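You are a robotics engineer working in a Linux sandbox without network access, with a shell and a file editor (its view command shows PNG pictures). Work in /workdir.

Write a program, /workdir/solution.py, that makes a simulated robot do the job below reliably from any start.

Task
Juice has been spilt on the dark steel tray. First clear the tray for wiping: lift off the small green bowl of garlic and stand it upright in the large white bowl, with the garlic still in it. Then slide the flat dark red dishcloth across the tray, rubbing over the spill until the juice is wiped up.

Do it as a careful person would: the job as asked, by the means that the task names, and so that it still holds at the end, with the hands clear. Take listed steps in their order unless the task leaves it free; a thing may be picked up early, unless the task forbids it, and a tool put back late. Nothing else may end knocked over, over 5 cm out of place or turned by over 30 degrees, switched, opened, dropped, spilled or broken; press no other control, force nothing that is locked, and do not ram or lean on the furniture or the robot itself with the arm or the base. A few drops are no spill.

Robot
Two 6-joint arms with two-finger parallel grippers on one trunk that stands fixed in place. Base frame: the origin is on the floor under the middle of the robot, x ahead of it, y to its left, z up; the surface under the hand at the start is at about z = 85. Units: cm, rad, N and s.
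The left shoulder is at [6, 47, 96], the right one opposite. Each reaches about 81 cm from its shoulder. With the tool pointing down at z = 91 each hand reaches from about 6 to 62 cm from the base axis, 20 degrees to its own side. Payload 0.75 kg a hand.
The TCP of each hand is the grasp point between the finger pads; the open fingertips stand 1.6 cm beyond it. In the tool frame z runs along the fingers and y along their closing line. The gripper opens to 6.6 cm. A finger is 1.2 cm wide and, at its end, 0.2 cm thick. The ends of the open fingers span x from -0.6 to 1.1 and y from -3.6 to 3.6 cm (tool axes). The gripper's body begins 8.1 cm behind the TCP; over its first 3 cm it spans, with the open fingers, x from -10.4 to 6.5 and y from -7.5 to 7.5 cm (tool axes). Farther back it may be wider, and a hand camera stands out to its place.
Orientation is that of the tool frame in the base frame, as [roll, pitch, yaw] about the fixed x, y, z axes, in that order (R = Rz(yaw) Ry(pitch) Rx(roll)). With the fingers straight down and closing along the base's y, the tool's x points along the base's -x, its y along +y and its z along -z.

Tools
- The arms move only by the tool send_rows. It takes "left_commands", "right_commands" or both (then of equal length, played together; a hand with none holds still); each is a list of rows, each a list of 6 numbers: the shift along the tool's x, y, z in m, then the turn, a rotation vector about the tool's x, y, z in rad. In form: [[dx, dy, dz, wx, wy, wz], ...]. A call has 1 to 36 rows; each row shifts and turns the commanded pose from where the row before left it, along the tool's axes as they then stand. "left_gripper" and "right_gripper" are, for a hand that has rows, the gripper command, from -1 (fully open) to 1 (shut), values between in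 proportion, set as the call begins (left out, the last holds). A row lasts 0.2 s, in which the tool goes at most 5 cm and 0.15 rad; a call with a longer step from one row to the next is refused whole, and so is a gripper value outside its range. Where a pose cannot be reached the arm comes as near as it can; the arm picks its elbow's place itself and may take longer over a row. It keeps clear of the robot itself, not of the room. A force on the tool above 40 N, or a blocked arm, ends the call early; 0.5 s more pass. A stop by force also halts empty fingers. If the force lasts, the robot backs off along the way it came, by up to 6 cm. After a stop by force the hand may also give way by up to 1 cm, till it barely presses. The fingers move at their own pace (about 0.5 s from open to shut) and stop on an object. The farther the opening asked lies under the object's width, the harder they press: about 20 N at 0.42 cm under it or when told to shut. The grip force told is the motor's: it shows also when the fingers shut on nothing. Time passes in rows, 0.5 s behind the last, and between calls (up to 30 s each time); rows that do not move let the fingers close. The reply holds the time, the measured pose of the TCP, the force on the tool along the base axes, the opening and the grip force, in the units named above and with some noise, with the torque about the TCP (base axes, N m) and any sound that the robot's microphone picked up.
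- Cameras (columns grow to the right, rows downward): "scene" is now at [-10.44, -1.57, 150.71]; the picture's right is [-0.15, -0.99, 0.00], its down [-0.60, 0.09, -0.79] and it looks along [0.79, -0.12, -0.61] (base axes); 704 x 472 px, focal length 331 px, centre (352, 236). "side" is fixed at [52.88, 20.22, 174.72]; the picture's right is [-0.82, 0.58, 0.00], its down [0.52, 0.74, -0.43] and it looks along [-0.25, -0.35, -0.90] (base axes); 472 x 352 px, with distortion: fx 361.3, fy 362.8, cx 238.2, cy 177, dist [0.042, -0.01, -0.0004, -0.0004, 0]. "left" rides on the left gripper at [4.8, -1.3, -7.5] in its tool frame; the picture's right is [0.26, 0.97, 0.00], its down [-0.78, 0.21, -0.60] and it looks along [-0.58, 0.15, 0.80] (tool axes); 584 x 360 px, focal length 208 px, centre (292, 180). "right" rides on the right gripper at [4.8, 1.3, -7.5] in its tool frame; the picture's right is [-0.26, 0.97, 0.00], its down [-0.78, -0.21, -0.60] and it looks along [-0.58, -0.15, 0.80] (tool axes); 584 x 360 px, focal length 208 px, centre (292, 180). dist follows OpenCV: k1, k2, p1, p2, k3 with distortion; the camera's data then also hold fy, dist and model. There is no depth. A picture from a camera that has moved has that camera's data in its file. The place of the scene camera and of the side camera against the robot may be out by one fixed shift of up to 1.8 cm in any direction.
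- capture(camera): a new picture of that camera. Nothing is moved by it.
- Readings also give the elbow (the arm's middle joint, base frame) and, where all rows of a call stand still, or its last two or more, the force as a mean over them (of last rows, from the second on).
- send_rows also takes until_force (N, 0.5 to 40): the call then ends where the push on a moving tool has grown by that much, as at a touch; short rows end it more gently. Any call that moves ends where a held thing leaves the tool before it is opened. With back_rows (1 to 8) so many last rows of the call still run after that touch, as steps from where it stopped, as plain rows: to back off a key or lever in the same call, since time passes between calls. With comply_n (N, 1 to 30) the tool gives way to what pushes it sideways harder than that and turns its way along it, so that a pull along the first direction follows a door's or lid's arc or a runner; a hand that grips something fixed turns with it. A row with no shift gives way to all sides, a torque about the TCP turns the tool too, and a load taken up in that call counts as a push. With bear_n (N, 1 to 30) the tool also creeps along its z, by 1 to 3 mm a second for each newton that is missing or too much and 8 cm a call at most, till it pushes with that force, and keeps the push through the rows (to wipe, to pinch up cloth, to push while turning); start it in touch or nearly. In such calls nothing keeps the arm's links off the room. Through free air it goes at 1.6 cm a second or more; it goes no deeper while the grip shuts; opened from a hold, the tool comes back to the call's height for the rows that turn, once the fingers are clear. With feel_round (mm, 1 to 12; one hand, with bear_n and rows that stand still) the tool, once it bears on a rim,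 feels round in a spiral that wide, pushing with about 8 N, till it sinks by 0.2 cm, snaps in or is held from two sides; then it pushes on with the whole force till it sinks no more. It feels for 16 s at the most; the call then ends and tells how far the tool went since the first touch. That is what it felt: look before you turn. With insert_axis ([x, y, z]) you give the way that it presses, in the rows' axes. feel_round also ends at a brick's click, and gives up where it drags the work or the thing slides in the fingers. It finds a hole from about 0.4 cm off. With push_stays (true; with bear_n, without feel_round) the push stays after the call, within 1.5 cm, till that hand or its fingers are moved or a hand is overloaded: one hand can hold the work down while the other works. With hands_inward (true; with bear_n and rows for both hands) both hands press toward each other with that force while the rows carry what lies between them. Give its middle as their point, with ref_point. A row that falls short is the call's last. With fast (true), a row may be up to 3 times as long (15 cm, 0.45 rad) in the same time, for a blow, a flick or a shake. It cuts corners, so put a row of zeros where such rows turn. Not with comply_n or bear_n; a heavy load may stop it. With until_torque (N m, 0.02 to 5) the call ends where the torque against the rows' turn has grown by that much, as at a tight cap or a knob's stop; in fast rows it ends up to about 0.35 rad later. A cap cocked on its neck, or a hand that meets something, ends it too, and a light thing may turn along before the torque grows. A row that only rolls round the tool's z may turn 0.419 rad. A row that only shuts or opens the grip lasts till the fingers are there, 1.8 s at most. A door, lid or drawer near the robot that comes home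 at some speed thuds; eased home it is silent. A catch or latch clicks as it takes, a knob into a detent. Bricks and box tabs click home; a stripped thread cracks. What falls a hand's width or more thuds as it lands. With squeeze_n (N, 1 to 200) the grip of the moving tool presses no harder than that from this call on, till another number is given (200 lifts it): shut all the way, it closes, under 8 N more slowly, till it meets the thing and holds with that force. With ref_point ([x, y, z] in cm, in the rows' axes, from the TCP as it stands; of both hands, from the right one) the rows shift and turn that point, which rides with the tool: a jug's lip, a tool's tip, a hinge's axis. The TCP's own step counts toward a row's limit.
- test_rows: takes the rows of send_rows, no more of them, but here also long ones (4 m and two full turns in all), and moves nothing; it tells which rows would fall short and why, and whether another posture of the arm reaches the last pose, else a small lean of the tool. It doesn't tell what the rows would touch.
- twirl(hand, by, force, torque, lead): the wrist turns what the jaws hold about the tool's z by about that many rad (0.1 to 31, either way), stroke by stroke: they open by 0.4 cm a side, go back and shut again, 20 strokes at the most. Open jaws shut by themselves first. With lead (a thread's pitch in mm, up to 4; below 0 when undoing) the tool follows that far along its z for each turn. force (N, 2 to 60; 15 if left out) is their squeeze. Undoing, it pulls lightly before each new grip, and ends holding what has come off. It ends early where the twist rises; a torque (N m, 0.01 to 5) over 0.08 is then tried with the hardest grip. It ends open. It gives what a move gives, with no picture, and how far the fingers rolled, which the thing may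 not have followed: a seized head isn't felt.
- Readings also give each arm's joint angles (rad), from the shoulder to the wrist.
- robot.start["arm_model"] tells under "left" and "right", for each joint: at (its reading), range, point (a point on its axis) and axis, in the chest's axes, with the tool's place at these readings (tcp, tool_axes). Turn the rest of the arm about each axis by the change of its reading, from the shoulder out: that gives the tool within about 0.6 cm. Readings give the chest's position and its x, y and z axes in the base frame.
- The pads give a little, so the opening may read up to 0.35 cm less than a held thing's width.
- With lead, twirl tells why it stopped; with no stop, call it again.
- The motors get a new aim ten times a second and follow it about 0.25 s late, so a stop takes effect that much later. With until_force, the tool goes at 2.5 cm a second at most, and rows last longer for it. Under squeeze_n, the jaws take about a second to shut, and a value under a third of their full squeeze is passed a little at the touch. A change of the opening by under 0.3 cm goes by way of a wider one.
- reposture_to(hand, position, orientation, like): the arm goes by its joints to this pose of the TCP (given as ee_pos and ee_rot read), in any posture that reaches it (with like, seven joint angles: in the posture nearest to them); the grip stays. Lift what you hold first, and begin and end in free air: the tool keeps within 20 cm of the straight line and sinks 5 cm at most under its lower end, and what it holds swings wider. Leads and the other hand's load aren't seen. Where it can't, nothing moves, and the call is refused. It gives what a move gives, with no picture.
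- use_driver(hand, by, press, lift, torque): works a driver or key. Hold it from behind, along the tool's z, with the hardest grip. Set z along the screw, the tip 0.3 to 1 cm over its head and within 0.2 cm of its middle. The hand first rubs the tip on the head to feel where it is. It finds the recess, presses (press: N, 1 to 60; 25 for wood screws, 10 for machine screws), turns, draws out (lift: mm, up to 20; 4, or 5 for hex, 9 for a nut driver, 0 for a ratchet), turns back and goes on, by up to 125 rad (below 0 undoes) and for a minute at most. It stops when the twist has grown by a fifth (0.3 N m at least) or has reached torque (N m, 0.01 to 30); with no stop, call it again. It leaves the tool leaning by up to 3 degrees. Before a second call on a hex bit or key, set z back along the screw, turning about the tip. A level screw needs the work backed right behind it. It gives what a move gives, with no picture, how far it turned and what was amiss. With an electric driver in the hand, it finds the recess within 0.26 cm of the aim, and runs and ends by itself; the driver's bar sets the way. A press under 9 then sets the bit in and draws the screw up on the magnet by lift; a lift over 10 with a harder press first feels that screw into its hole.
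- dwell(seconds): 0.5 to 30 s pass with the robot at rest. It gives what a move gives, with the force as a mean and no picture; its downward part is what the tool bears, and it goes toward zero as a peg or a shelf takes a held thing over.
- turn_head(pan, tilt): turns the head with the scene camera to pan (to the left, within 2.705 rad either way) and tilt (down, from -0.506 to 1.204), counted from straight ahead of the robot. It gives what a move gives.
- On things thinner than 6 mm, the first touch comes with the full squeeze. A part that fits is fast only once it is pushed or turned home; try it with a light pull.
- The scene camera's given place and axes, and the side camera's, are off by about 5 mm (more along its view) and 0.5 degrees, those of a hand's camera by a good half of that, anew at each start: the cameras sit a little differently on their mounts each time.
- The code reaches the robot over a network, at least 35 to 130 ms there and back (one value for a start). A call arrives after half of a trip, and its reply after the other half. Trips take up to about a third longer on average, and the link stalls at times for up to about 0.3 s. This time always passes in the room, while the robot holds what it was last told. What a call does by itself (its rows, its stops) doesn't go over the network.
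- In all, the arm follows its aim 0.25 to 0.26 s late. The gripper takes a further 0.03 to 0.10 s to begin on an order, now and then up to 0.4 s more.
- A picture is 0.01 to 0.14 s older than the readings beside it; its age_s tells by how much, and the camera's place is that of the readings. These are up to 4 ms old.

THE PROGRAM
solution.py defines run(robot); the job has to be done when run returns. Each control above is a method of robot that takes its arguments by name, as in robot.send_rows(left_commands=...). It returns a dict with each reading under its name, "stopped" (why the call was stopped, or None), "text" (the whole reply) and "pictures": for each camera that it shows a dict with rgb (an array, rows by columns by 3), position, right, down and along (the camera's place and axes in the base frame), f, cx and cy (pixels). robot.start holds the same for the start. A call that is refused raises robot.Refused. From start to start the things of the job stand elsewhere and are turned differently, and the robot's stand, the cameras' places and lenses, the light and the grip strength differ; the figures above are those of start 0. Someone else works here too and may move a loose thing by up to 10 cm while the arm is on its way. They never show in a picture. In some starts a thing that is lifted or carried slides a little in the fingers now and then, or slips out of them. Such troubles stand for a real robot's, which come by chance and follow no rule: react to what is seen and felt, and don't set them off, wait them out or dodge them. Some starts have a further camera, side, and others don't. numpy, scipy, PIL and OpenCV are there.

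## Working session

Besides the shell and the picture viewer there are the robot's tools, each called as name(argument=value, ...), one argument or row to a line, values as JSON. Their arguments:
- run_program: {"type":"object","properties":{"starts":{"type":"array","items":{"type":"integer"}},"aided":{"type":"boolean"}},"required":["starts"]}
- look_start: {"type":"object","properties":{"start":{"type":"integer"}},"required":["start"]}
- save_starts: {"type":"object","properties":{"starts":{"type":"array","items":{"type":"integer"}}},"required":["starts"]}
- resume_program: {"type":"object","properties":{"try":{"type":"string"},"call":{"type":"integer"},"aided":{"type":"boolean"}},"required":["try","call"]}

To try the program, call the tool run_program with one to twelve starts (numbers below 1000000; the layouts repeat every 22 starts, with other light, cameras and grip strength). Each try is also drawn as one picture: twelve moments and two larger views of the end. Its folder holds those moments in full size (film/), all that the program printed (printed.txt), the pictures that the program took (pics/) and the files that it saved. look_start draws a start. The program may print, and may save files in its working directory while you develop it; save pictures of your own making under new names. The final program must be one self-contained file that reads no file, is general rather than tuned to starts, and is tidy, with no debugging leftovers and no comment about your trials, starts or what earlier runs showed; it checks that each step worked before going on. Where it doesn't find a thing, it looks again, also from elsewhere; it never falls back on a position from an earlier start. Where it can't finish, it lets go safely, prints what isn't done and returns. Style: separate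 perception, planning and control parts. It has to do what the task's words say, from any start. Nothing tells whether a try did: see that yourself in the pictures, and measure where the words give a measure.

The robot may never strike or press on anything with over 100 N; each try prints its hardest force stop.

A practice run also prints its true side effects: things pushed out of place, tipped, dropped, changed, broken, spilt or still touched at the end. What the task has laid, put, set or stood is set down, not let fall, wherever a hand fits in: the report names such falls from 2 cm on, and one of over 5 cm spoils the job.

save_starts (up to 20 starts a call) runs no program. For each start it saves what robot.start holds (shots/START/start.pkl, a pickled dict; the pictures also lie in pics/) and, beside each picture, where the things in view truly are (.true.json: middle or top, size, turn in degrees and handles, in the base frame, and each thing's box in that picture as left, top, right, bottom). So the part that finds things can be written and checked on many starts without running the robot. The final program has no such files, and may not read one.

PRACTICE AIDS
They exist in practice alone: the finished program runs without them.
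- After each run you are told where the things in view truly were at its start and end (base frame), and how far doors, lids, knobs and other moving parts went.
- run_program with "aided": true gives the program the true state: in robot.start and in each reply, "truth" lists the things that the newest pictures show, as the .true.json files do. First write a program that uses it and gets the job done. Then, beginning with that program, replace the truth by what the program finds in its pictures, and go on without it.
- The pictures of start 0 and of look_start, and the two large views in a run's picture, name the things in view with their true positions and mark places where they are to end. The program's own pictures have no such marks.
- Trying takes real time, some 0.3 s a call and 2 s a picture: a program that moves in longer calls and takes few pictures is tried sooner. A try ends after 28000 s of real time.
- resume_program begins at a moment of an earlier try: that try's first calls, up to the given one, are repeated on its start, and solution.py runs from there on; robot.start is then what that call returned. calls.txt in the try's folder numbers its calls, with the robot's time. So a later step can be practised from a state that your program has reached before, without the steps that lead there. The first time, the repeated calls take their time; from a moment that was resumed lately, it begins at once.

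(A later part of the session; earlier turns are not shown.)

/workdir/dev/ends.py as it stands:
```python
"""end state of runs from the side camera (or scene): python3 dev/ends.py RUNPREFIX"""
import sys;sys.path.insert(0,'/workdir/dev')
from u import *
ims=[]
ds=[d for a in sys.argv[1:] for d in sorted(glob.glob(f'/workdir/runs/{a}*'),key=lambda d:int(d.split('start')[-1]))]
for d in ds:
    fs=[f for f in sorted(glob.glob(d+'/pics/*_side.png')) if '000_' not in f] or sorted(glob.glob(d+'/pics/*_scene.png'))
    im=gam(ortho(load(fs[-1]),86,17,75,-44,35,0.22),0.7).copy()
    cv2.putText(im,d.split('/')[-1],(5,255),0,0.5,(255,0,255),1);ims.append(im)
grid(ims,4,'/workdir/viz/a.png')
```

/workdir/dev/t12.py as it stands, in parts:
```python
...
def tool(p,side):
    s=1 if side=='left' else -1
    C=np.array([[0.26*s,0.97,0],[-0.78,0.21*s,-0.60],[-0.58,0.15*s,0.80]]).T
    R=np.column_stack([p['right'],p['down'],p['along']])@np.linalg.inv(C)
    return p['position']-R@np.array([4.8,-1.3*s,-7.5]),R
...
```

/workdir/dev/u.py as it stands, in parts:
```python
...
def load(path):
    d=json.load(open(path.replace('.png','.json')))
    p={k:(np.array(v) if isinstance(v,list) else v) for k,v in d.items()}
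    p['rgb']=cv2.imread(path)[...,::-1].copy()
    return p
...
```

run_program(
  starts=[1024,1025,1026,1027,1028,1029,1030,1031,1032,1033,1034,1035],
)

```text
start 1024: the program ran to its end; ended at 159 s after 80 calls; force stops 0; side effects: none; picture: runs/038_start1024/film.png
truly, at the start (base frame, cm): green bowl middle [56.5, 5.1, 88.0], turned -90.0 degrees; mince bowl top [45.7, -22.1, 85.7], turned -149.0 degrees; dark red dishcloth middle [41.7, 1.8, 86.0], its own corners [[35.6, 8.3, 85.7], [35.5, -4.2, 85.7], [36.0, -4.5, 86.3], [35.9, 8.0, 86.3]], 52% lying open; crescent key middle [31.8, 72.4, 117.3], slid to -0.0 (shut 0.0, open 0.3); round middle key middle [33.1, 73.1, 117.3], slid to -0.0 (shut 0.0, open 0.3); pulse key middle [34.4, 73.8, 117.3], slid to -0.0 (shut 0.0, open 0.3); teal chopper motor middle [31.2, 72.1, 108.3], turned -152.0 degrees; teal chopper lid middle [33.1, 73.1, 99.2], turned -66.0 degrees; steel chopper bowl middle [33.1, 73.1, 91.6], turned -66.0 degrees; white chopper spindle middle [33.1, 73.1, 93.1], turned -90.0 degrees; large white bowl middle [45.7, -22.1, 89.3], turned -149.0 degrees; cooker less key middle [35.3, 42.8, 91.0], slid to -0.0 (shut 0.0, open 0.2); cooker more key middle [35.3, 39.7, 91.0], slid to -0.0 (shut 0.0, open 0.2); steel stock pot middle [55.5, 47.4, 100.5], turned -90.0 degrees; cooker power key middle [35.3, 36.4, 91.0], slid to -0.0 (shut 0.0, open 0.2); dark steel tray middle [50.5, 13.1, 85.8], turned -90.0 degrees
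truly, at the end (base frame, cm): green bowl middle [45.9, -20.7, 88.3], turned -103.0 degrees; mince bowl top [45.7, -22.1, 85.7], turned -149.0 degrees; dark red dishcloth middle [43.2, 3.3, 85.9], its own corners [[37.0, 9.7, 85.7], [37.0, -2.7, 85.7], [37.5, -3.0, 86.3], [37.3, 9.4, 86.3]], 54% lying open; cooker more key middle [35.3, 39.7, 91.0], slid to -0.0 (shut 0.0, open 0.2); cooker power key middle [35.3, 36.4, 91.0], slid to -0.0 (shut 0.0, open 0.2); cooker less key middle [35.3, 42.8, 91.0], slid to -0.0 (shut 0.0, open 0.2); brown bowl middle [29.5, -50.5, 87.6], turned -90.0 degrees; teal chopper motor middle [31.2, 72.1, 108.3], turned -152.0 degrees; steel stock pot middle [55.5, 47.4, 100.5], turned -90.0 degrees; teal chopper lid middle [33.1, 73.1, 99.2], turned -66.0 degrees; large white bowl middle [45.7, -22.1, 89.3], turned -149.0 degrees; soup spoon middle [36.0, -62.0, 85.9], turned -2.0 degrees; black induction cooker middle [50.7, 47.3, 88.0], turned -90.0 degrees; steel chopper bowl middle [33.1, 73.1, 91.6], turned -66.0 degrees; white chopper spindle middle [33.1, 73.1, 93.1], turned -90.0 degrees; chopper cord middle [57.8, 22.8, 95.5]
truly, parts that move: crescent key slides from 0 (shut) to 3 (open) mm: -0 at the start, -0 to -0 on the way, -0 at the end; round middle key slides from 0 (shut) to 3 (open) mm: -0 at the start, -0 to -0 on the way, -0 at the end; pulse key slides from 0 (shut) to 3 (open) mm: -0 at the start, -0 to -0 on the way, -0 at the end; cooker less key slides from 0 (shut) to 2 (open) mm: -0 at the start, -0 to -0 on the way, -0 at the end; cooker more key slides from 0 (shut) to 2 (open) mm: -0 at the start, -0 to -0 on the way, -0 at the end; cooker power key slides from 0 (shut) to 2 (open) mm: -0 at the start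, -0 to -0 on the way, -0 at the end; top right drawer unit drawer slides from 0 (shut) to 495 (open) mm: 0 at the start, 0 to 0 on the way, 0 at the end; left middle cupboard door turns from 0 (shut) to 108 (open) degrees: 0 at the start, 0 to 0 on the way, 0 at the end
The green bowl stands in the white one and the tray is wiped.

start 1025: the program ran to its end; ended at 156 s after 80 calls; force stops 0; side effects: none; picture: runs/038_start1025/film.png
truly, at the start (base frame, cm): green bowl middle [56.5, 5.1, 88.0], turned -90.0 degrees; mince bowl top [35.0, -21.8, 85.7], turned 88.0 degrees; dark red dishcloth middle [41.7, 1.8, 86.0], its own corners [[35.6, 8.2, 85.7], [35.5, -4.2, 85.7], [36.0, -4.5, 86.3], [35.9, 8.0, 86.3]], 52% lying open; large white bowl middle [35.0, -21.8, 89.3], turned 88.0 degrees; cooker power key middle [35.3, 36.4, 91.0], slid to -0.0 (shut 0.0, open 0.2); cooker more key middle [35.3, 39.7, 91.0], slid to -0.0 (shut 0.0, open 0.2); chopper cord middle [57.8, 22.8, 95.5]; dark steel tray middle [50.5, 13.1, 85.8], turned -90.0 degrees; cooker less key middle [35.3, 42.8, 91.0], slid to -0.0 (shut 0.0, open 0.2); steel stock pot middle [55.5, 47.4, 100.5], turned -90.0 degrees; black induction cooker middle [50.7, 47.3, 88.0], turned -90.0 degrees; brown bowl middle [29.5, -50.5, 87.6], turned -90.0 degrees
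truly, at the end (base frame, cm): green bowl middle [34.7, -19.8, 88.3], turned -99.0 degrees; mince bowl top [35.0, -21.8, 85.7], turned 88.0 degrees; dark red dishcloth middle [43.2, 3.5, 85.9], its own corners [[37.2, 10.0, 85.7], [36.9, -2.5, 85.7], [37.4, -2.7, 86.3], [37.5, 9.7, 86.3]], 53% lying open; cooker more key middle [35.3, 39.7, 91.0], slid to -0.0 (shut 0.0, open 0.2); cooker less key middle [35.3, 42.8, 91.0], slid to -0.0 (shut 0.0, open 0.2); cooker power key middle [35.3, 36.4, 91.0], slid to -0.0 (shut 0.0, open 0.2); brown bowl middle [29.5, -50.5, 87.6], turned -90.0 degrees; large white bowl middle [35.0, -21.8, 89.3], turned 88.0 degrees; teal chopper motor middle [31.2, 72.1, 108.3], turned -152.0 degrees; teal chopper lid middle [33.1, 73.1, 99.2], turned -66.0 degrees; steel stock pot middle [55.5, 47.4, 100.5], turned -90.0 degrees; soup spoon middle [36.0, -62.0, 85.9], turned -2.0 degrees; black induction cooker middle [50.7, 47.3, 88.0], turned -90.0 degrees; steel chopper bowl middle [33.1, 73.1, 91.6], turned -66.0 degrees; white chopper spindle middle [33.1, 73.1, 93.1], turned -90.0 degrees; chopper cord middle [57.8, 22.8, 95.5]
truly, parts that move: cooker power key slides from 0 (shut) to 2 (open) mm: -0 at the start, -0 to -0 on the way, -0 at the end; cooker more key slides from 0 (shut) to 2 (open) mm: -0 at the start, -0 to -0 on the way, -0 at the end; cooker less key slides from 0 (shut) to 2 (open) mm: -0 at the start, -0 to -0 on the way, -0 at the end; crescent key slides from 0 (shut) to 3 (open) mm: -0 at the start, -0 to -0 on the way, -0 at the end; pulse key slides from 0 (shut) to 3 (open) mm: -0 at the start, -0 to -0 on the way, -0 at the end; top right drawer unit drawer slides from 0 (shut) to 495 (open) mm: 0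 at the start, 0 to 0 on the way, 0 at the end; left middle cupboard door turns from 0 (shut) to 108 (open) degrees: 0 at the start, 0 to 0 on the way, 0 at the end
The green bowl stands in the white one and the tray is wiped.

start 1026: the program ran to its end; ended at 148 s after 78 calls; force stops 0; side effects: none; picture: runs/038_start1026/film.png
truly, at the start (base frame, cm): green bowl middle [56.5, 5.1, 88.0], turned -90.0 degrees; mince bowl top [39.1, -24.7, 85.7], turned 32.0 degrees; dark red dishcloth middle [41.7, 1.8, 86.0], its own corners [[35.6, 8.2, 85.7], [35.5, -4.2, 85.7], [36.0, -4.5, 86.3], [35.9, 8.0, 86.3]], 52% lying open; crescent key middle [31.8, 72.4, 117.3], slid to -0.0 (shut 0.0, open 0.3); round middle key middle [33.1, 73.1, 117.3], slid to -0.0 (shut 0.0, open 0.3); pulse key middle [34.4, 73.8, 117.3], slid to -0.0 (shut 0.0, open 0.3); teal chopper motor middle [31.2, 72.1, 108.3], turned -152.0 degrees; teal chopper lid middle [33.1, 73.1, 99.2], turned -66.0 degrees; large white bowl middle [39.1, -24.7, 89.3], turned 32.0 degrees; steel chopper bowl middle [33.1, 73.1, 91.6], turned -66.0 degrees; white chopper spindle middle [33.1, 73.1, 93.1], turned -90.0 degrees; cooker less key middle [35.3, 42.8, 91.0], slid to -0.0 (shut 0.0, open 0.2); cooker more key middle [35.3, 39.7, 91.0], slid to -0.0 (shut 0.0, open 0.2); steel stock pot middle [55.5, 47.4, 100.5], turned -90.0 degrees; brown bowl middle [29.5, -50.5, 87.6], turned -90.0 degrees; cooker power key middle [35.3, 36.4, 91.0], slid to -0.0 (shut 0.0, open 0.2)
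truly, at the end (base frame, cm): green bowl middle [39.9, -24.0, 88.3], turned -104.0 degrees; mince bowl top [39.1, -24.7, 85.7], turned 32.0 degrees; dark red dishcloth middle [42.9, 2.8, 85.9], its own corners [[36.8, 9.2, 85.7], [36.7, -3.3, 85.7], [37.2, -3.5, 86.3], [37.1, 9.0, 86.3]], 53% lying open; cooker more key middle [35.3, 39.7, 91.0], slid to -0.0 (shut 0.0, open 0.2); cooker power key middle [35.3, 36.4, 91.0], slid to -0.0 (shut 0.0, open 0.2); cooker less key middle [35.3, 42.8, 91.0], slid to -0.0 (shut 0.0, open 0.2); brown bowl middle [29.5, -50.5, 87.6], turned -90.0 degrees; large white bowl middle [39.1, -24.7, 89.3], turned 32.0 degrees; crescent key middle [31.8, 72.4, 117.3], slid to -0.0 (shut 0.0, open 0.3); round middle key middle [33.1, 73.1, 117.3], slid to -0.0 (shut 0.0, open 0.3); teal chopper motor middle [31.2, 72.1, 108.3], turned -152.0 degrees; pulse key middle [34.4, 73.8, 117.3], slid to -0.0 (shut 0.0, open 0.3); steel stock pot middle [55.5, 47.4, 100.5], turned -90.0 degrees; teal chopper lid middle [33.1, 73.1, 99.2], turned -66.0 degrees; soup spoon middle [36.0, -62.0, 85.9], turned -2.0 degrees; black induction cooker middle [50.7, 47.3, 88.0], turned -90.0 degrees
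truly, parts that move: crescent key slides from 0 (shut) to 3 (open) mm: -0 at the start, -0 to -0 on the way, -0 at the end; round middle key slides from 0 (shut) to 3 (open) mm: -0 at the start, -0 to -0 on the way, -0 at the end; pulse key slides from 0 (shut) to 3 (open) mm: -0 at the start, -0 to -0 on the way, -0 at the end; cooker less key slides from 0 (shut) to 2 (open) mm: -0 at the start, -0 to -0 on the way, -0 at the end; cooker more key slides from 0 (shut) to 2 (open) mm: -0 at the start, -0 to -0 on the way, -0 at the end; cooker power key slides from 0 (shut) to 2 (open) mm: -0 at the start, -0 to -0 on the way, -0 at the end; top right drawer unit drawer slides from 0 (shut) to 495 (open) mm: 0 at the start, 0 to 0 on the way, 0 at the end; left middle cupboard door turns from 0 (shut) to 108 (open) degrees: 0 at the start, 0 to 0 on the way, 0 at the end
The green bowl stands in the white one and the tray is wiped.

start 1027: the program ran to its end; ended at 158 s after 80 calls; force stops 0; side effects: none; picture: runs/038_start1027/film.png
truly, at the start (base frame, cm): green bowl middle [56.5, 5.1, 88.0], turned -90.0 degrees; mince bowl top [39.6, -22.4, 85.7], turned -14.0 degrees; dark red dishcloth middle [41.7, 1.8, 86.0], its own corners [[35.6, 8.2, 85.7], [35.5, -4.2, 85.7], [36.0, -4.5, 86.3], [35.9, 8.0, 86.3]], 52% lying open; large white bowl middle [39.6, -22.4, 89.3], turned -14.0 degrees; cooker power key middle [35.3, 36.4, 91.0], slid to -0.0 (shut 0.0, open 0.2); cooker more key middle [35.3, 39.7, 91.0], slid to -0.0 (shut 0.0, open 0.2); dark steel tray middle [50.5, 13.1, 85.8], turned -90.0 degrees; chopper cord middle [57.8, 22.8, 95.5]; cooker less key middle [35.3, 42.8, 91.0], slid to -0.0 (shut 0.0,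 open 0.2); brown bowl middle [29.5, -50.5, 87.6], turned -90.0 degrees
truly, at the end (base frame, cm): green bowl middle [40.4, -21.9, 88.3], turned -102.0 degrees; mince bowl top [39.6, -22.4, 85.7], turned -14.0 degrees; dark red dishcloth middle [42.4, 3.0, 85.9], its own corners [[36.6, 9.7, 85.7], [36.0, -2.7, 85.7], [36.5, -3.0, 86.3], [36.8, 9.4, 86.3]], 53% lying open; cooker more key middle [35.3, 39.7, 91.0], slid to -0.0 (shut 0.0, open 0.2); cooker less key middle [35.3, 42.8, 91.0], slid to -0.0 (shut 0.0, open 0.2); cooker power key middle [35.3, 36.4, 91.0], slid to -0.0 (shut 0.0, open 0.2); brown bowl middle [29.5, -50.5, 87.6], turned -90.0 degrees; large white bowl middle [39.6, -22.4, 89.3], turned -14.0 degrees; steel stock pot middle [55.5, 47.4, 100.5], turned -90.0 degrees; teal chopper lid middle [33.1, 73.1, 99.2], turned -66.0 degrees; black induction cooker middle [50.7, 47.3, 88.0], turned -90.0 degrees; soup spoon middle [36.0, -62.0, 85.9], turned -2.0 degrees; steel chopper bowl middle [33.1, 73.1, 91.6], turned -66.0 degrees; chopper cord middle [57.8, 22.8, 95.5]
truly, parts that move: cooker power key slides from 0 (shut) to 2 (open) mm: -0 at the start, -0 to -0 on the way, -0 at the end; cooker more key slides from 0 (shut) to 2 (open) mm: -0 at the start, -0 to -0 on the way, -0 at the end; cooker less key slides from 0 (shut) to 2 (open) mm: -0 at the start, -0 to -0 on the way, -0 at the end; top right drawer unit drawer slides from 0 (shut) to 495 (open) mm: 0 at the start, 0 to 0 on the way, 0 at the end; left middle cupboard door turns from 0 (shut) to 108 (open) degrees: 0 at the start, 0 to 0 on the way, 0 at the end; top left drawer unit drawer slides from 0 (shut) to 495 (open) mm: 0 at the start, 0 to 0 on the way, 0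 at the end
The green bowl stands in the white one and the tray is wiped.

start 1028: the program ran to its end; ended at 195 s after 112 calls; force stops 0; side effects: none; picture: runs/038_start1028/film.png
truly, at the start (base frame, cm): green bowl middle [61.5, 5.1, 88.0], turned -90.0 degrees; mince bowl top [50.5, -27.2, 85.7], turned -62.0 degrees; dark red dishcloth middle [46.7, 1.8, 86.0], its own corners [[40.6, 8.2, 85.7], [40.5, -4.2, 85.7], [41.0, -4.5, 86.3], [40.9, 8.0, 86.3]], 52% lying open; cooker power key middle [40.3, 36.4, 91.0], slid to -0.0 (shut 0.0, open 0.2); large white bowl middle [50.5, -27.2, 89.3], turned -62.0 degrees; cooker more key middle [40.3, 39.7, 91.0], slid to -0.0 (shut 0.0, open 0.2); dark steel tray middle [55.5, 13.1, 85.8], turned -90.0 degrees; cooker less key middle [40.3, 42.8, 91.0], slid to -0.0 (shut 0.0, open 0.2); chopper cord middle [62.8, 22.8, 95.5]
truly, at the end (base frame, cm): green bowl middle [51.5, -26.4, 88.3], turned -109.0 degrees; mince bowl top [50.5, -27.2, 85.7], turned -62.0 degrees; dark red dishcloth middle [47.7, 3.1, 85.9], its own corners [[41.7, 9.5, 85.7], [41.5, -2.9, 85.7], [42.0, -3.2, 86.3], [42.0, 9.2, 86.3]], 54% lying open; cooker more key middle [40.3, 39.7, 91.0], slid to -0.0 (shut 0.0, open 0.2); cooker less key middle [40.3, 42.8, 91.0], slid to -0.0 (shut 0.0, open 0.2); cooker power key middle [40.3, 36.4, 91.0], slid to -0.0 (shut 0.0, open 0.2); brown bowl middle [34.5, -50.5, 87.6], turned -90.0 degrees; teal chopper motor middle [36.2, 72.1, 108.3], turned -152.0 degrees; teal chopper lid middle [38.1, 73.1, 99.2], turned -66.0 degrees; large white bowl middle [50.5, -27.2, 89.3], turned -62.0 degrees; soup spoon middle [41.0, -62.0, 85.9], turned -2.0 degrees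; steel stock pot middle [60.5, 47.4, 100.5], turned -90.0 degrees; steel chopper bowl middle [38.1, 73.1, 91.6], turned -66.0 degrees; black induction cooker middle [55.7, 47.3, 88.0], turned -90.0 degrees; white chopper spindle middle [38.1, 73.1, 93.1], turned -90.0 degrees
truly, parts that move: cooker power key slides from 0 (shut) to 2 (open) mm: -0 at the start, -0 to -0 on the way, -0 at the end; cooker more key slides from 0 (shut) to 2 (open) mm: -0 at the start, -0 to -0 on the way, -0 at the end; cooker less key slides from 0 (shut) to 2 (open) mm: -0 at the start, -0 to -0 on the way, -0 at the end; top right drawer unit drawer slides from 0 (shut) to 495 (open) mm: 0 at the start, 0 to 0 on the way, 0 at the end; second right drawer unit drawer slides from 0 (shut) to 495 (open) mm: 0 at the start, 0 to 0 on the way, 0 at the end
The green bowl stands in the white one and the tray is wiped.

start 1029: the program ran to its end; ended at 186 s after 100 calls; force stops 0; side effects: none; picture: runs/038_start1029/film.png
truly, at the start (base frame, cm): green bowl middle [56.5, 5.1, 88.0], turned -90.0 degrees; mince bowl top [49.8, -23.2, 85.7], turned -60.0 degrees; dark red dishcloth middle [41.7, 1.8, 86.0], its own corners [[35.6, 8.3, 85.7], [35.5, -4.2, 85.7], [36.0, -4.5, 86.3], [35.9, 8.0, 86.3]], 52% lying open; crescent key middle [31.8, 72.4, 117.3], slid to -0.0 (shut 0.0, open 0.3); round middle key middle [33.1, 73.1, 117.3], slid to -0.0 (shut 0.0, open 0.3); pulse key middle [34.4, 73.8, 117.3], slid to -0.0 (shut 0.0, open 0.3); teal chopper motor middle [31.2, 72.1, 108.3], turned -152.0 degrees; teal chopper lid middle [33.1, 73.1, 99.2], turned -66.0 degrees; large white bowl middle [49.8, -23.2, 89.3], turned -60.0 degrees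; steel chopper bowl middle [33.1, 73.1, 91.6], turned -66.0 degrees; white chopper spindle middle [33.1, 73.1, 93.1], turned -90.0 degrees; cooker less key middle [35.3, 42.8, 91.0], slid to -0.0 (shut 0.0, open 0.2); cooker more key middle [35.3, 39.7, 91.0], slid to -0.0 (shut 0.0, open 0.2); steel stock pot middle [55.5, 47.4, 100.5], turned -90.0 degrees; brown bowl middle [29.5, -50.5, 87.6], turned -90.0 degrees; cooker power key middle [35.3, 36.4, 91.0], slid to -0.0 (shut 0.0, open 0.2)
truly, at the end (base frame, cm): green bowl middle [51.8, -22.6, 88.3], turned -97.0 degrees; mince bowl top [49.8, -23.2, 85.7], turned -60.0 degrees; dark red dishcloth middle [42.9, 3.1, 85.9], its own corners [[36.9, 9.6, 85.7], [36.6, -2.9, 85.7], [37.1, -3.2, 86.3], [37.2, 9.3, 86.3]], 53% lying open; cooker more key middle [35.3, 39.7, 91.0], slid to -0.0 (shut 0.0, open 0.2); cooker power key middle [35.3, 36.4, 91.0], slid to -0.0 (shut 0.0, open 0.2); cooker less key middle [35.3, 42.8, 91.0], slid to -0.0 (shut 0.0, open 0.2); brown bowl middle [29.5, -50.5, 87.6], turned -90.0 degrees; soup spoon middle [36.0, -62.0, 85.9], turned -2.0 degrees; steel stock pot middle [55.5, 47.4, 100.5], turned -90.0 degrees; black induction cooker middle [50.7, 47.3, 88.0], turned -90.0 degrees; large white bowl middle [49.8, -23.2, 89.3], turned -60.0 degrees; steel chopper bowl middle [33.1, 73.1, 91.6], turned -66.0 degrees; wooden spatula middle [37.0, -71.5, 85.6], turned 2.0 degrees
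truly, parts that move: crescent key slides from 0 (shut) to 3 (open) mm: -0 at the start, -0 to -0 on the way, -0 at the end; round middle key slides from 0 (shut) to 3 (open) mm: -0 at the start, -0 to -0 on the way, -0 at the end; pulse key slides from 0 (shut) to 3 (open) mm: -0 at the start, -0 to -0 on the way, -0 at the end; cooker less key slides from 0 (shut) to 2 (open) mm: -0 at the start, -0 to -0 on the way, -0 at the end; cooker more key slides from 0 (shut) to 2 (open) mm: -0 at the start, -0 to -0 on the way, -0 at the end; cooker power key slides from 0 (shut) to 2 (open) mm: -0 at the start, -0 to -0 on the way, -0 at the end; top right drawer unit drawer slides from 0 (shut) to 495 (open) mm: 0 at the start, 0 to 0 on the way, 0 at the end; top left drawer unit drawer slides from 0 (shut) to 495 (open) mm: 0 at the start, 0 to 0 on the way, 0 at the end
Looking afresh: the green bowl has left the fingers.
The green bowl stands in the white one and the tray is wiped.

start 1030: the program ran to its end; ended at 160 s after 80 calls; force stops 0; side effects: none; picture: runs/038_start1030/film.png
truly, at the start (base frame, cm): green bowl middle [56.5, 5.1, 88.0], turned -90.0 degrees; mince bowl top [32.5, -26.6, 85.7], turned 177.0 degrees; dark red dishcloth middle [41.7, 1.8, 86.0], its own corners [[35.6, 8.2, 85.7], [35.5, -4.2, 85.7], [36.0, -4.5, 86.3], [35.9, 8.0, 86.3]], 52% lying open; crescent key middle [31.8, 72.4, 117.3], slid to -0.0 (shut 0.0, open 0.3); round middle key middle [33.1, 73.1, 117.3], slid to -0.0 (shut 0.0, open 0.3); pulse key middle [34.4, 73.8, 117.3], slid to -0.0 (shut 0.0, open 0.3); teal chopper motor middle [31.2, 72.1, 108.3], turned -152.0 degrees; teal chopper lid middle [33.1, 73.1, 99.2], turned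 -66.0 degrees; large white bowl middle [32.5, -26.6, 89.3], turned 177.0 degrees; steel chopper bowl middle [33.1, 73.1, 91.6], turned -66.0 degrees; white chopper spindle middle [33.1, 73.1, 93.1], turned -90.0 degrees; cooker less key middle [35.3, 42.8, 91.0], slid to -0.0 (shut 0.0, open 0.2); cooker more key middle [35.3, 39.7, 91.0], slid to -0.0 (shut 0.0, open 0.2); steel stock pot middle [55.5, 47.4, 100.5], turned -90.0 degrees; cooker power key middle [35.3, 36.4, 91.0], slid to -0.0 (shut 0.0, open 0.2); dark steel tray middle [50.5, 13.1, 85.8], turned -90.0 degrees
truly, at the end (base frame, cm): green bowl middle [32.1, -24.9, 88.3], turned -99.0 degrees; mince bowl top [32.3, -26.6, 85.7], turned 178.0 degrees; dark red dishcloth middle [43.0, 4.9, 86.0], its own corners [[35.9, 10.1, 85.7], [38.0, -2.1, 85.7], [38.6, -2.2, 86.3], [36.2, 9.8, 86.3]], 54% lying open; cooker more key middle [35.3, 39.7, 91.0], slid to -0.0 (shut 0.0, open 0.2); cooker less key middle [35.3, 42.8, 91.0], slid to -0.0 (shut 0.0, open 0.2); cooker power key middle [35.3, 36.4, 91.0], slid to -0.0 (shut 0.0, open 0.2); brown bowl middle [29.5, -50.5, 87.6], turned -90.0 degrees; large white bowl middle [32.3, -26.6, 89.3], turned 178.0 degrees; crescent key middle [31.8, 72.4, 117.3], slid to -0.0 (shut 0.0, open 0.3); round middle key middle [33.1, 73.1, 117.3], slid to -0.0 (shut 0.0, open 0.3); teal chopper motor middle [31.2, 72.1, 108.3], turned -152.0 degrees; pulse key middle [34.4, 73.8, 117.3], slid to -0.0 (shut 0.0, open 0.3); steel stock pot middle [55.5, 47.4, 100.5], turned -90.0 degrees; teal chopper lid middle [33.1, 73.1, 99.2], turned -66.0 degrees; soup spoon middle [36.0, -62.0, 85.9], turned -2.0 degrees; black induction cooker middle [50.7, 47.3, 88.0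], turned -90.0 degrees
truly, parts that move: crescent key slides from 0 (shut) to 3 (open) mm: -0 at the start, -0 to -0 on the way, -0 at the end; round middle key slides from 0 (shut) to 3 (open) mm: -0 at the start, -0 to -0 on the way, -0 at the end; pulse key slides from 0 (shut) to 3 (open) mm: -0 at the start, -0 to -0 on the way, -0 at the end; cooker less key slides from 0 (shut) to 2 (open) mm: -0 at the start, -0 to -0 on the way, -0 at the end; cooker more key slides from 0 (shut) to 2 (open) mm: -0 at the start, -0 to -0 on the way, -0 at the end; cooker power key slides from 0 (shut) to 2 (open) mm: -0 at the start, -0 to -0 on the way, -0 at the end; top right drawer unit drawer slides from 0 (shut) to 495 (open) mm: 0 at the start, 0 to 0 on the way, 0 at the end; left middle cupboard door turns from 0 (shut) to 108 (open) degrees: 0 at the start, 0 to 0 on the way, 0 at the end
The green bowl stands in the white one and the tray is wiped.

start 1031: the program ran to its end; ended at 153 s after 80 calls; force stops 0; side effects: none; picture: runs/038_start1031/film.png
truly, at the start (base frame, cm): green bowl middle [56.5, 5.1, 88.0], turned -90.0 degrees; mince bowl top [41.3, -27.1, 85.7], turned -176.0 degrees; dark red dishcloth middle [41.7, 1.8, 86.0], its own corners [[35.6, 8.2, 85.7], [35.5, -4.2, 85.7], [36.0, -4.5, 86.3], [35.9, 8.0, 86.3]], 52% lying open; crescent key middle [31.8, 72.4, 117.3], slid to -0.0 (shut 0.0, open 0.3); round middle key middle [33.1, 73.1, 117.3], slid to -0.0 (shut 0.0, open 0.3); pulse key middle [34.4, 73.8, 117.3], slid to -0.0 (shut 0.0, open 0.3); teal chopper motor middle [31.2, 72.1, 108.3], turned -152.0 degrees; teal chopper lid middle [33.1, 73.1, 99.2], turned -66.0 degrees; steel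 chopper bowl middle [33.1, 73.1, 91.6], turned -66.0 degrees; white chopper spindle middle [33.1, 73.1, 93.1], turned -90.0 degrees; large white bowl middle [41.3, -27.1, 89.3], turned -176.0 degrees; cooker less key middle [35.3, 42.8, 91.0], slid to -0.0 (shut 0.0, open 0.2); cooker more key middle [35.3, 39.7, 91.0], slid to -0.0 (shut 0.0, open 0.2); steel stock pot middle [55.5, 47.4, 100.5], turned -90.0 degrees; dark steel tray middle [50.5, 13.1, 85.8], turned -90.0 degrees; cooker power key middle [35.3, 36.4, 91.0], slid to -0.0 (shut 0.0, open 0.2)
truly, at the end (base frame, cm): green bowl middle [42.0, -25.9, 88.3], turned -108.0 degrees; mince bowl top [41.3, -27.1, 85.7], turned -176.0 degrees; dark red dishcloth middle [43.4, 3.4, 85.9], its own corners [[37.4, 9.9, 85.7], [37.2, -2.6, 85.7], [37.7, -2.8, 86.3], [37.7, 9.6, 86.3]], 52% lying open; cooker more key middle [35.3, 39.7, 91.0], slid to -0.0 (shut 0.0, open 0.2); cooker power key middle [35.3, 36.4, 91.0], slid to -0.0 (shut 0.0, open 0.2); cooker less key middle [35.3, 42.8, 91.0], slid to -0.0 (shut 0.0, open 0.2); brown bowl middle [29.5, -50.5, 87.6], turned -90.0 degrees; large white bowl middle [41.3, -27.1, 89.3], turned -176.0 degrees; teal chopper motor middle [31.2, 72.1, 108.3], turned -152.0 degrees; pulse key middle [34.4, 73.8, 117.3], slid to -0.0 (shut 0.0, open 0.3); steel stock pot middle [55.5, 47.4, 100.5], turned -90.0 degrees; teal chopper lid middle [33.1, 73.1, 99.2], turned -66.0 degrees; soup spoon middle [36.0, -62.0, 85.9], turned -2.0 degrees; black induction cooker middle [50.7, 47.3, 88.0], turned -90.0 degrees; steel chopper bowl middle [33.1, 73.1, 91.6], turned -66.0 degrees; white chopper spindle middle [33.1, 73.1, 93.1], turned -90.0 degrees
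truly, parts that move: crescent key slides from 0 (shut) to 3 (open) mm: -0 at the start, -0 to -0 on the way, -0 at the end; round middle key slides from 0 (shut) to 3 (open) mm: -0 at the start, -0 to -0 on the way, -0 at the end; pulse key slides from 0 (shut) to 3 (open) mm: -0 at the start, -0 to -0 on the way, -0 at the end; cooker less key slides from 0 (shut) to 2 (open) mm: -0 at the start, -0 to -0 on the way, -0 at the end; cooker more key slides from 0 (shut) to 2 (open) mm: -0 at the start, -0 to -0 on the way, -0 at the end; cooker power key slides from 0 (shut) to 2 (open) mm: -0 at the start, -0 to -0 on the way, -0 at the end; top right drawer unit drawer slides from 0 (shut) to 495 (open) mm: 0 at the start, 0 to 0 on the way, 0 at the end; top left drawer unit drawer slides from 0 (shut) to 495 (open) mm: 0 at the start, 0 to 0 on the way, 0 at the end
The green bowl stands in the white one and the tray is wiped.

start 1032: the program ran to its end; ended at 163 s after 80 calls; force stops 0; side effects: none; picture: runs/038_start1032/film.png
truly, at the start (base frame, cm): green bowl middle [56.5, 5.1, 88.0], turned -90.0 degrees; mince bowl top [40.2, -21.8, 85.7], turned -88.0 degrees; dark red dishcloth middle [41.7, 1.8, 86.0], its own corners [[35.6, 8.2, 85.7], [35.5, -4.2, 85.7], [36.0, -4.5, 86.3], [35.9, 8.0, 86.3]], 52% lying open; crescent key middle [31.8, 72.4, 117.3], slid to -0.0 (shut 0.0, open 0.3); round middle key middle [33.1, 73.1, 117.3], slid to -0.0 (shut 0.0, open 0.3); pulse key middle [34.4, 73.8, 117.3], slid to -0.0 (shut 0.0, open 0.3); teal chopper motor middle [31.2, 72.1, 108.3], turned -152.0 degrees; teal chopper lid middle [33.1, 73.1, 99.2], turned -66.0 degrees; large white bowl middle [40.2, -21.8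, 89.3], turned -88.0 degrees; steel chopper bowl middle [33.1, 73.1, 91.6], turned -66.0 degrees; white chopper spindle middle [33.1, 73.1, 93.1], turned -90.0 degrees; cooker less key middle [35.3, 42.8, 91.0], slid to -0.0 (shut 0.0, open 0.2); cooker more key middle [35.3, 39.7, 91.0], slid to -0.0 (shut 0.0, open 0.2); steel stock pot middle [55.5, 47.4, 100.5], turned -90.0 degrees; cooker power key middle [35.3, 36.4, 91.0], slid to -0.0 (shut 0.0, open 0.2); dark steel tray middle [50.5, 13.1, 85.8], turned -90.0 degrees
truly, at the end (base frame, cm): green bowl middle [41.2, -20.6, 88.3], turned -81.0 degrees; mince bowl top [40.2, -21.8, 85.7], turned -88.0 degrees; dark red dishcloth middle [42.7, 3.7, 85.9], its own corners [[36.8, 10.3, 85.7], [36.3, -2.2, 85.7], [36.8, -2.4, 86.3], [37.1, 10.0, 86.3]], 54% lying open; cooker more key middle [35.3, 39.7, 91.0], slid to -0.0 (shut 0.0, open 0.2); cooker power key middle [35.3, 36.4, 91.0], slid to -0.0 (shut 0.0, open 0.2); cooker less key middle [35.3, 42.8, 91.0], slid to -0.0 (shut 0.0, open 0.2); brown bowl middle [29.5, -50.5, 87.6], turned -90.0 degrees; large white bowl middle [40.2, -21.8, 89.3], turned -88.0 degrees; steel stock pot middle [55.5, 47.4, 100.5], turned -90.0 degrees; teal chopper lid middle [33.1, 73.1, 99.2], turned -66.0 degrees; soup spoon middle [36.0, -62.0, 85.9], turned -2.0 degrees; black induction cooker middle [50.7, 47.3, 88.0], turned -90.0 degrees; steel chopper bowl middle [33.1, 73.1, 91.6], turned -66.0 degrees; chopper cord middle [57.8, 22.8, 95.5]
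truly, parts that move: crescent key slides from 0 (shut) to 3 (open) mm: -0 at the start, -0 to -0 on the way, -0 at the end; round middle key slides from 0 (shut) to 3 (open) mm: -0 at the start, -0 to -0 on the way, -0 at the end; pulse key slides from 0 (shut) to 3 (open) mm: -0 at the start, -0 to -0 on the way, -0 at the end; cooker less key slides from 0 (shut) to 2 (open) mm: -0 at the start, -0 to -0 on the way, -0 at the end; cooker more key slides from 0 (shut) to 2 (open) mm: -0 at the start, -0 to -0 on the way, -0 at the end; cooker power key slides from 0 (shut) to 2 (open) mm: -0 at the start, -0 to -0 on the way, -0 at the end; top right drawer unit drawer slides from 0 (shut) to 495 (open) mm: 0 at the start, 0 to 0 on the way, 0 at the end; left middle cupboard door turns from 0 (shut) to 108 (open) degrees: 0 at the start, 0 to 0 on the way, 0 at the end
The green bowl stands in the white one and the tray is wiped.

start 1033: the program ran to its end; ended at 155 s after 80 calls; force stops 0; side effects: none; picture: runs/038_start1033/film.png
truly, at the start (base frame, cm): green bowl middle [56.5, 0.1, 88.0], turned -90.0 degrees; mince bowl top [44.0, -27.2, 85.7], turned -139.0 degrees; dark red dishcloth middle [41.7, -3.2, 86.0], its own corners [[35.6, 3.3, 85.7], [35.5, -9.2, 85.7], [36.0, -9.5, 86.3], [35.9, 3.0, 86.3]], 52% lying open; crescent key middle [31.8, 67.5, 117.3], slid to -0.0 (shut 0.0, open 0.3); round middle key middle [33.1, 68.1, 117.3], slid to -0.0 (shut 0.0, open 0.3); pulse key middle [34.4, 68.8, 117.3], slid to -0.0 (shut 0.0, open 0.3); teal chopper motor middle [31.2, 67.1, 108.3], turned -152.0 degrees; teal chopper lid middle [33.1, 68.1, 99.2], turned -66.0 degrees; large white bowl middle [44.0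, -27.2, 89.3], turned -139.0 degrees; steel chopper bowl middle [33.1, 68.1, 91.6], turned -66.0 degrees; white chopper spindle middle [33.1, 68.1, 93.1], turned -90.0 degrees; cooker less key middle [35.3, 37.8, 91.0], slid to -0.0 (shut 0.0, open 0.2); dark steel tray middle [50.5, 8.1, 85.8], turned -90.0 degrees; steel stock pot middle [55.5, 42.4, 100.5], turned -90.0 degrees; cooker more key middle [35.3, 34.7, 91.0], slid to -0.0 (shut 0.0, open 0.2); cooker power key middle [35.3, 31.4, 91.0], slid to -0.0 (shut 0.0, open 0.2)
truly, at the end (base frame, cm): green bowl middle [44.1, -26.5, 88.3], turned -110.0 degrees; mince bowl top [43.8, -27.2, 85.7], turned -139.0 degrees; dark red dishcloth middle [43.4, -2.0, 85.9], its own corners [[37.4, 4.5, 85.7], [37.2, -8.0, 85.7], [37.7, -8.2, 86.3], [37.7, 4.2, 86.3]], 53% lying open; cooker less key middle [35.3, 37.8, 91.0], slid to -0.0 (shut 0.0, open 0.2); cooker more key middle [35.3, 34.7, 91.0], slid to -0.0 (shut 0.0, open 0.2); cooker power key middle [35.3, 31.4, 91.0], slid to -0.0 (shut 0.0, open 0.2); crescent key middle [31.8, 67.5, 117.3], slid to -0.0 (shut 0.0, open 0.3); teal chopper motor middle [31.2, 67.1, 108.3], turned -152.0 degrees; brown bowl middle [29.5, -55.5, 87.6], turned -90.0 degrees; pulse key middle [34.4, 68.8, 117.3], slid to -0.0 (shut 0.0, open 0.3); teal chopper lid middle [33.1, 68.1, 99.2], turned -66.0 degrees; large white bowl middle [43.8, -27.2, 89.3], turned -139.0 degrees; steel stock pot middle [55.5, 42.4, 100.5], turned -90.0 degrees; steel chopper bowl middle [33.1, 68.1, 91.6], turned -66.0 degrees; white chopper spindle middle [33.1, 68.1, 93.1], turned -90.0 degrees; black induction cooker middle [50.7, 42.3, 88.0], turned -90.0 degrees
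truly, parts that move: crescent key slides from 0 (shut) to 3 (open) mm: -0 at the start, -0 to -0 on the way, -0 at the end; round middle key slides from 0 (shut) to 3 (open) mm: -0 at the start, -0 to -0 on the way, -0 at the end; pulse key slides from 0 (shut) to 3 (open) mm: -0 at the start, -0 to -0 on the way, -0 at the end; cooker less key slides from 0 (shut) to 2 (open) mm: -0 at the start, -0 to -0 on the way, -0 at the end; cooker more key slides from 0 (shut) to 2 (open) mm: -0 at the start, -0 to -0 on the way, -0 at the end; cooker power key slides from 0 (shut) to 2 (open) mm: -0 at the start, -0 to -0 on the way, -0 at the end; top right drawer unit drawer slides from 0 (shut) to 495 (open) mm: 0 at the start, 0 to 0 on the way, 0 at the end; top left drawer unit drawer slides from 0 (shut) to 495 (open) mm: 0 at the start, 0 to 0 on the way, 0 at the end
The green bowl stands in the white one and the tray is wiped.

start 1034: the program ran to its end; ended at 219 s after 129 calls; force stops 0; side effects: none; picture: runs/038_start1034/film.png
truly, at the start (base frame, cm): green bowl middle [56.5, 5.1, 88.0], turned -90.0 degrees; mince bowl top [41.4, -28.7, 85.7], turned 10.0 degrees; dark red dishcloth middle [41.7, 1.8, 86.0], its own corners [[35.6, 8.2, 85.7], [35.5, -4.2, 85.7], [36.0, -4.5, 86.3], [35.9, 8.0, 86.3]], 52% lying open; large white bowl middle [41.4, -28.7, 89.3], turned 10.0 degrees; cooker power key middle [35.3, 36.4, 91.0], slid to -0.0 (shut 0.0, open 0.2); cooker more key middle [35.3, 39.7, 91.0], slid to -0.0 (shut 0.0, open 0.2); dark steel tray middle [50.5, 13.1, 85.8], turned -90.0 degrees; chopper cord middle [57.8, 22.8, 95.5]; cooker less key middle [35.3, 42.8, 91.0], slid to -0.0 (shut 0.0, open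 0.2)
truly, at the end (base frame, cm): green bowl middle [43.6, -28.0, 88.3], turned -91.0 degrees; mince bowl top [41.4, -28.7, 85.7], turned 10.0 degrees; dark red dishcloth middle [42.7, 2.9, 85.9], its own corners [[36.8, 9.5, 85.7], [36.4, -3.0, 85.7], [36.9, -3.2, 86.3], [37.1, 9.2, 86.3]], 53% lying open; cooker more key middle [35.3, 39.7, 91.0], slid to -0.0 (shut 0.0, open 0.2); cooker power key middle [35.3, 36.4, 91.0], slid to -0.0 (shut 0.0, open 0.2); cooker less key middle [35.3, 42.8, 91.0], slid to -0.0 (shut 0.0, open 0.2); brown bowl middle [29.5, -50.5, 87.6], turned -90.0 degrees; large white bowl middle [41.4, -28.7, 89.3], turned 10.0 degrees; steel stock pot middle [55.5, 47.4, 100.5], turned -90.0 degrees; soup spoon middle [36.0, -62.0, 85.9], turned -2.0 degrees; black induction cooker middle [50.7, 47.3, 88.0], turned -90.0 degrees; steel chopper bowl middle [33.1, 73.1, 91.6], turned -66.0 degrees; chopper cord middle [57.8, 22.8, 95.5]
truly, parts that move: cooker power key slides from 0 (shut) to 2 (open) mm: -0 at the start, -0 to -0 on the way, -0 at the end; cooker more key slides from 0 (shut) to 2 (open) mm: -0 at the start, -0 to -0 on the way, -0 at the end; cooker less key slides from 0 (shut) to 2 (open) mm: -0 at the start, -0 to -0 on the way, -0 at the end; top right drawer unit drawer slides from 0 (shut) to 495 (open) mm: 0 at the start, 0 to 0 on the way, 0 at the end; second right drawer unit drawer slides from 0 (shut) to 495 (open) mm: 0 at the start, 0 to 0 on the way, 0 at the end; top left drawer unit drawer slides from 0 (shut) to 495 (open) mm: 0 at the start, 0 to 0 on the way, 0 at the end
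Looking afresh: the green bowl has left the fingers.
Looking afresh: the green bowl has left the fingers.
The green bowl stands in the white one and the tray is wiped.

start 1035: the program ran to its end; ended at 177 s after 98 calls; force stops 0; side effects: none; picture: runs/038_start1035/film.png
truly, at the start (base frame, cm): green bowl middle [56.5, 5.1, 88.0], turned -90.0 degrees; mince bowl top [49.5, -24.6, 85.7], turned -61.0 degrees; dark red dishcloth middle [41.7, 1.8, 86.0], its own corners [[35.6, 8.2, 85.7], [35.5, -4.2, 85.7], [36.0, -4.5, 86.3], [35.9, 8.0, 86.3]], 52% lying open; large white bowl middle [49.5, -24.6, 89.3], turned -61.0 degrees; cooker power key middle [35.3, 36.4, 91.0], slid to -0.0 (shut 0.0, open 0.2); cooker more key middle [35.3, 39.7, 91.0], slid to -0.0 (shut 0.0, open 0.2); dark steel tray middle [50.5, 13.1, 85.8], turned -90.0 degrees; chopper cord middle [57.8, 22.8, 95.5]; cooker less key middle [35.3, 42.8, 91.0], slid to -0.0 (shut 0.0, open 0.2); brown bowl middle [29.5, -50.5, 87.6], turned -90.0 degrees
truly, at the end (base frame, cm): green bowl middle [50.5, -23.6, 88.3], turned -106.0 degrees; mince bowl top [49.5, -24.6, 85.7], turned -61.0 degrees; dark red dishcloth middle [42.7, 2.5, 85.9], its own corners [[36.8, 9.2, 85.7], [36.2, -3.3, 85.7], [36.8, -3.5, 86.3], [37.1, 8.9, 86.3]], 53% lying open; cooker more key middle [35.3, 39.7, 91.0], slid to -0.0 (shut 0.0, open 0.2); cooker power key middle [35.3, 36.4, 91.0], slid to -0.0 (shut 0.0, open 0.2); cooker less key middle [35.3, 42.8, 91.0], slid to -0.0 (shut 0.0, open 0.2); brown bowl middle [29.5, -50.5, 87.6], turned -90.0 degrees; steel stock pot middle [55.5, 47.4, 100.5], turned -90.0 degrees; teal chopper lid middle [33.1, 73.1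, 99.2], turned -66.0 degrees; soup spoon middle [36.0, -62.0, 85.9], turned -2.0 degrees; black induction cooker middle [50.7, 47.3, 88.0], turned -90.0 degrees; large white bowl middle [49.5, -24.6, 89.3], turned -61.0 degrees; steel chopper bowl middle [33.1, 73.1, 91.6], turned -66.0 degrees; chopper cord middle [57.8, 22.8, 95.5]
truly, parts that move: cooker power key slides from 0 (shut) to 2 (open) mm: -0 at the start, -0 to -0 on the way, -0 at the end; cooker more key slides from 0 (shut) to 2 (open) mm: -0 at the start, -0 to -0 on the way, -0 at the end; cooker less key slides from 0 (shut) to 2 (open) mm: -0 at the start, -0 to -0 on the way, -0 at the end; top right drawer unit drawer slides from 0 (shut) to 495 (open) mm: 0 at the start, 0 to 0 on the way, 0 at the end; left middle cupboard door turns from 0 (shut) to 108 (open) degrees: 0 at the start, 0 to 0 on the way, 0 at the end; top left drawer unit drawer slides from 0 (shut) to 495 (open) mm: 0 at the start, 0 to 0 on the way, 0 at the end
Looking afresh: the green bowl has left the fingers.
The green bowl stands in the white one and the tray is wiped.
```

```bash
cd /workdir; python3 dev/ends.py 038
```

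```text
(no output)
```

View /workdir/viz/a.png

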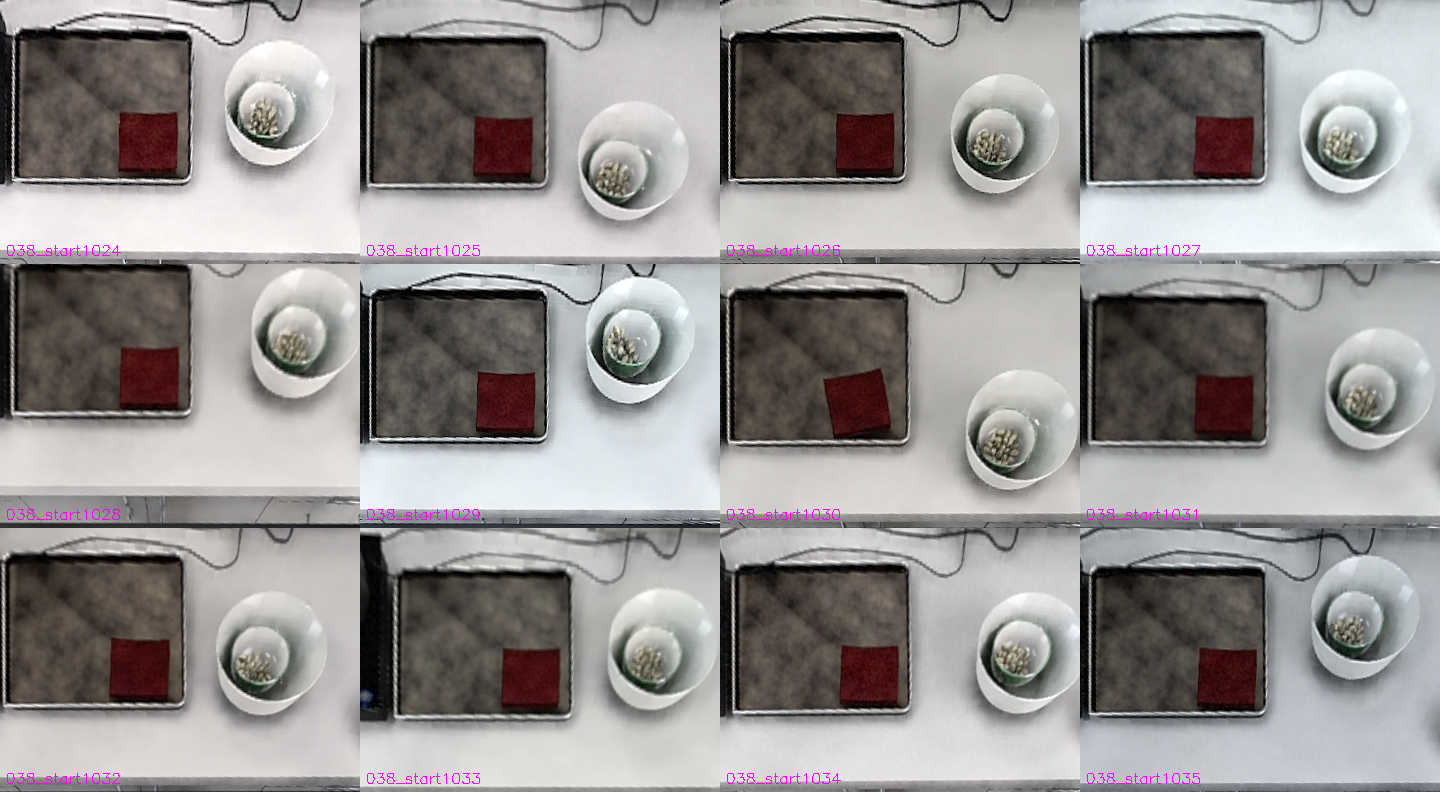

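```bash
cd /workdir; python3 - <<'E'
import sys;sys.path.insert(0,'/workdir/dev')
from t12 import *
ims=[]
for r in ('1029','1034','1035'):
    fs=sorted(glob.glob(f'/workdir/runs/038_start{r}/pics/*_right.png'))
    print(r,[(os.path.basename(f)[:3],tool(load(f),'right')[0].round(0).tolist()) for f in fs[1:]])
    print(r,[os.path.basename(f)[:3] for f in sorted(glob.glob(f'/workdir/runs/038_start{r}/pics/*_scene.png'))])
E
```

```text
1029 [('007', [50.0, -4.0, 98.0]), ('008', [50.0, -4.0, 98.0]), ('012', [51.0, -0.0, 94.0]), ('014', [52.0, 2.0, 91.0]), ('025', [51.0, 1.0, 92.0]), ('032', [49.0, -3.0, 99.0]), ('035', [51.0, 0.0, 94.0]), ('037', [52.0, 2.0, 90.0]), ('048', [51.0, 1.0, 92.0]), ('050', [48.0, -2.0, 94.0]), ('053', [46.0, -25.0, 101.0]), ('056', [47.0, -25.0, 96.0]), ('058', [47.0, -25.0, 93.0]), ('067', [45.0, -26.0, 101.0])]
1029 ['000', '005', '010', '030', '033', '051', '054', '065', '070', '073', '096', '099', '120']
1034 [('007', [48.0, -4.0, 99.0]), ('008', [48.0, -4.0, 99.0]), ('011', [51.0, 0.0, 93.0]), ('013', [52.0, 2.0, 89.0]), ('024', [51.0, 1.0, 91.0]), ('034', [47.0, -3.0, 100.0]), ('037', [50.0, -0.0, 93.0]), ('039', [51.0, 1.0, 89.0]), ('050', [51.0, 0.0, 91.0]), ('062', [47.0, -3.0, 100.0]), ('065', [50.0, -0.0, 93.0]), ('067', [51.0, 1.0, 90.0]), ('078', [50.0, 1.0, 92.0]), ('080', [47.0, -3.0, 95.0]), ('083', [38.0, -31.0, 101.0]), ('086', [38.0, -31.0, 96.0]), ('088', [38.0, -30.0, 91.0]), ('100', [36.0, -32.0, 101.0])]
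1034 ['000', '005', '009', '032', '035', '060', '063', '081', '084', '098', '102', '105', '127', '130', '150']
1035 [('007', [48.0, -3.0, 99.0]), ('008', [48.0, -3.0, 99.0]), ('011', [52.0, -1.0, 93.0]), ('013', [53.0, 1.0, 90.0]), ('024', [53.0, -0.0, 91.0]), ('031', [49.0, -4.0, 99.0]), ('034', [52.0, -1.0, 93.0]), ('036', [54.0, 1.0, 90.0]), ('047', [53.0, 0.0, 91.0]), ('050', [48.0, -4.0, 96.0]), ('053', [46.0, -27.0, 100.0]), ('056', [46.0, -27.0, 96.0]), ('058', [46.0, -27.0, 92.0]), ('067', [43.0, -28.0, 101.0])]
1035 ['000', '005', '009', '029', '032', '051', '054', '065', '070', '073', '095', '098', '118']
```

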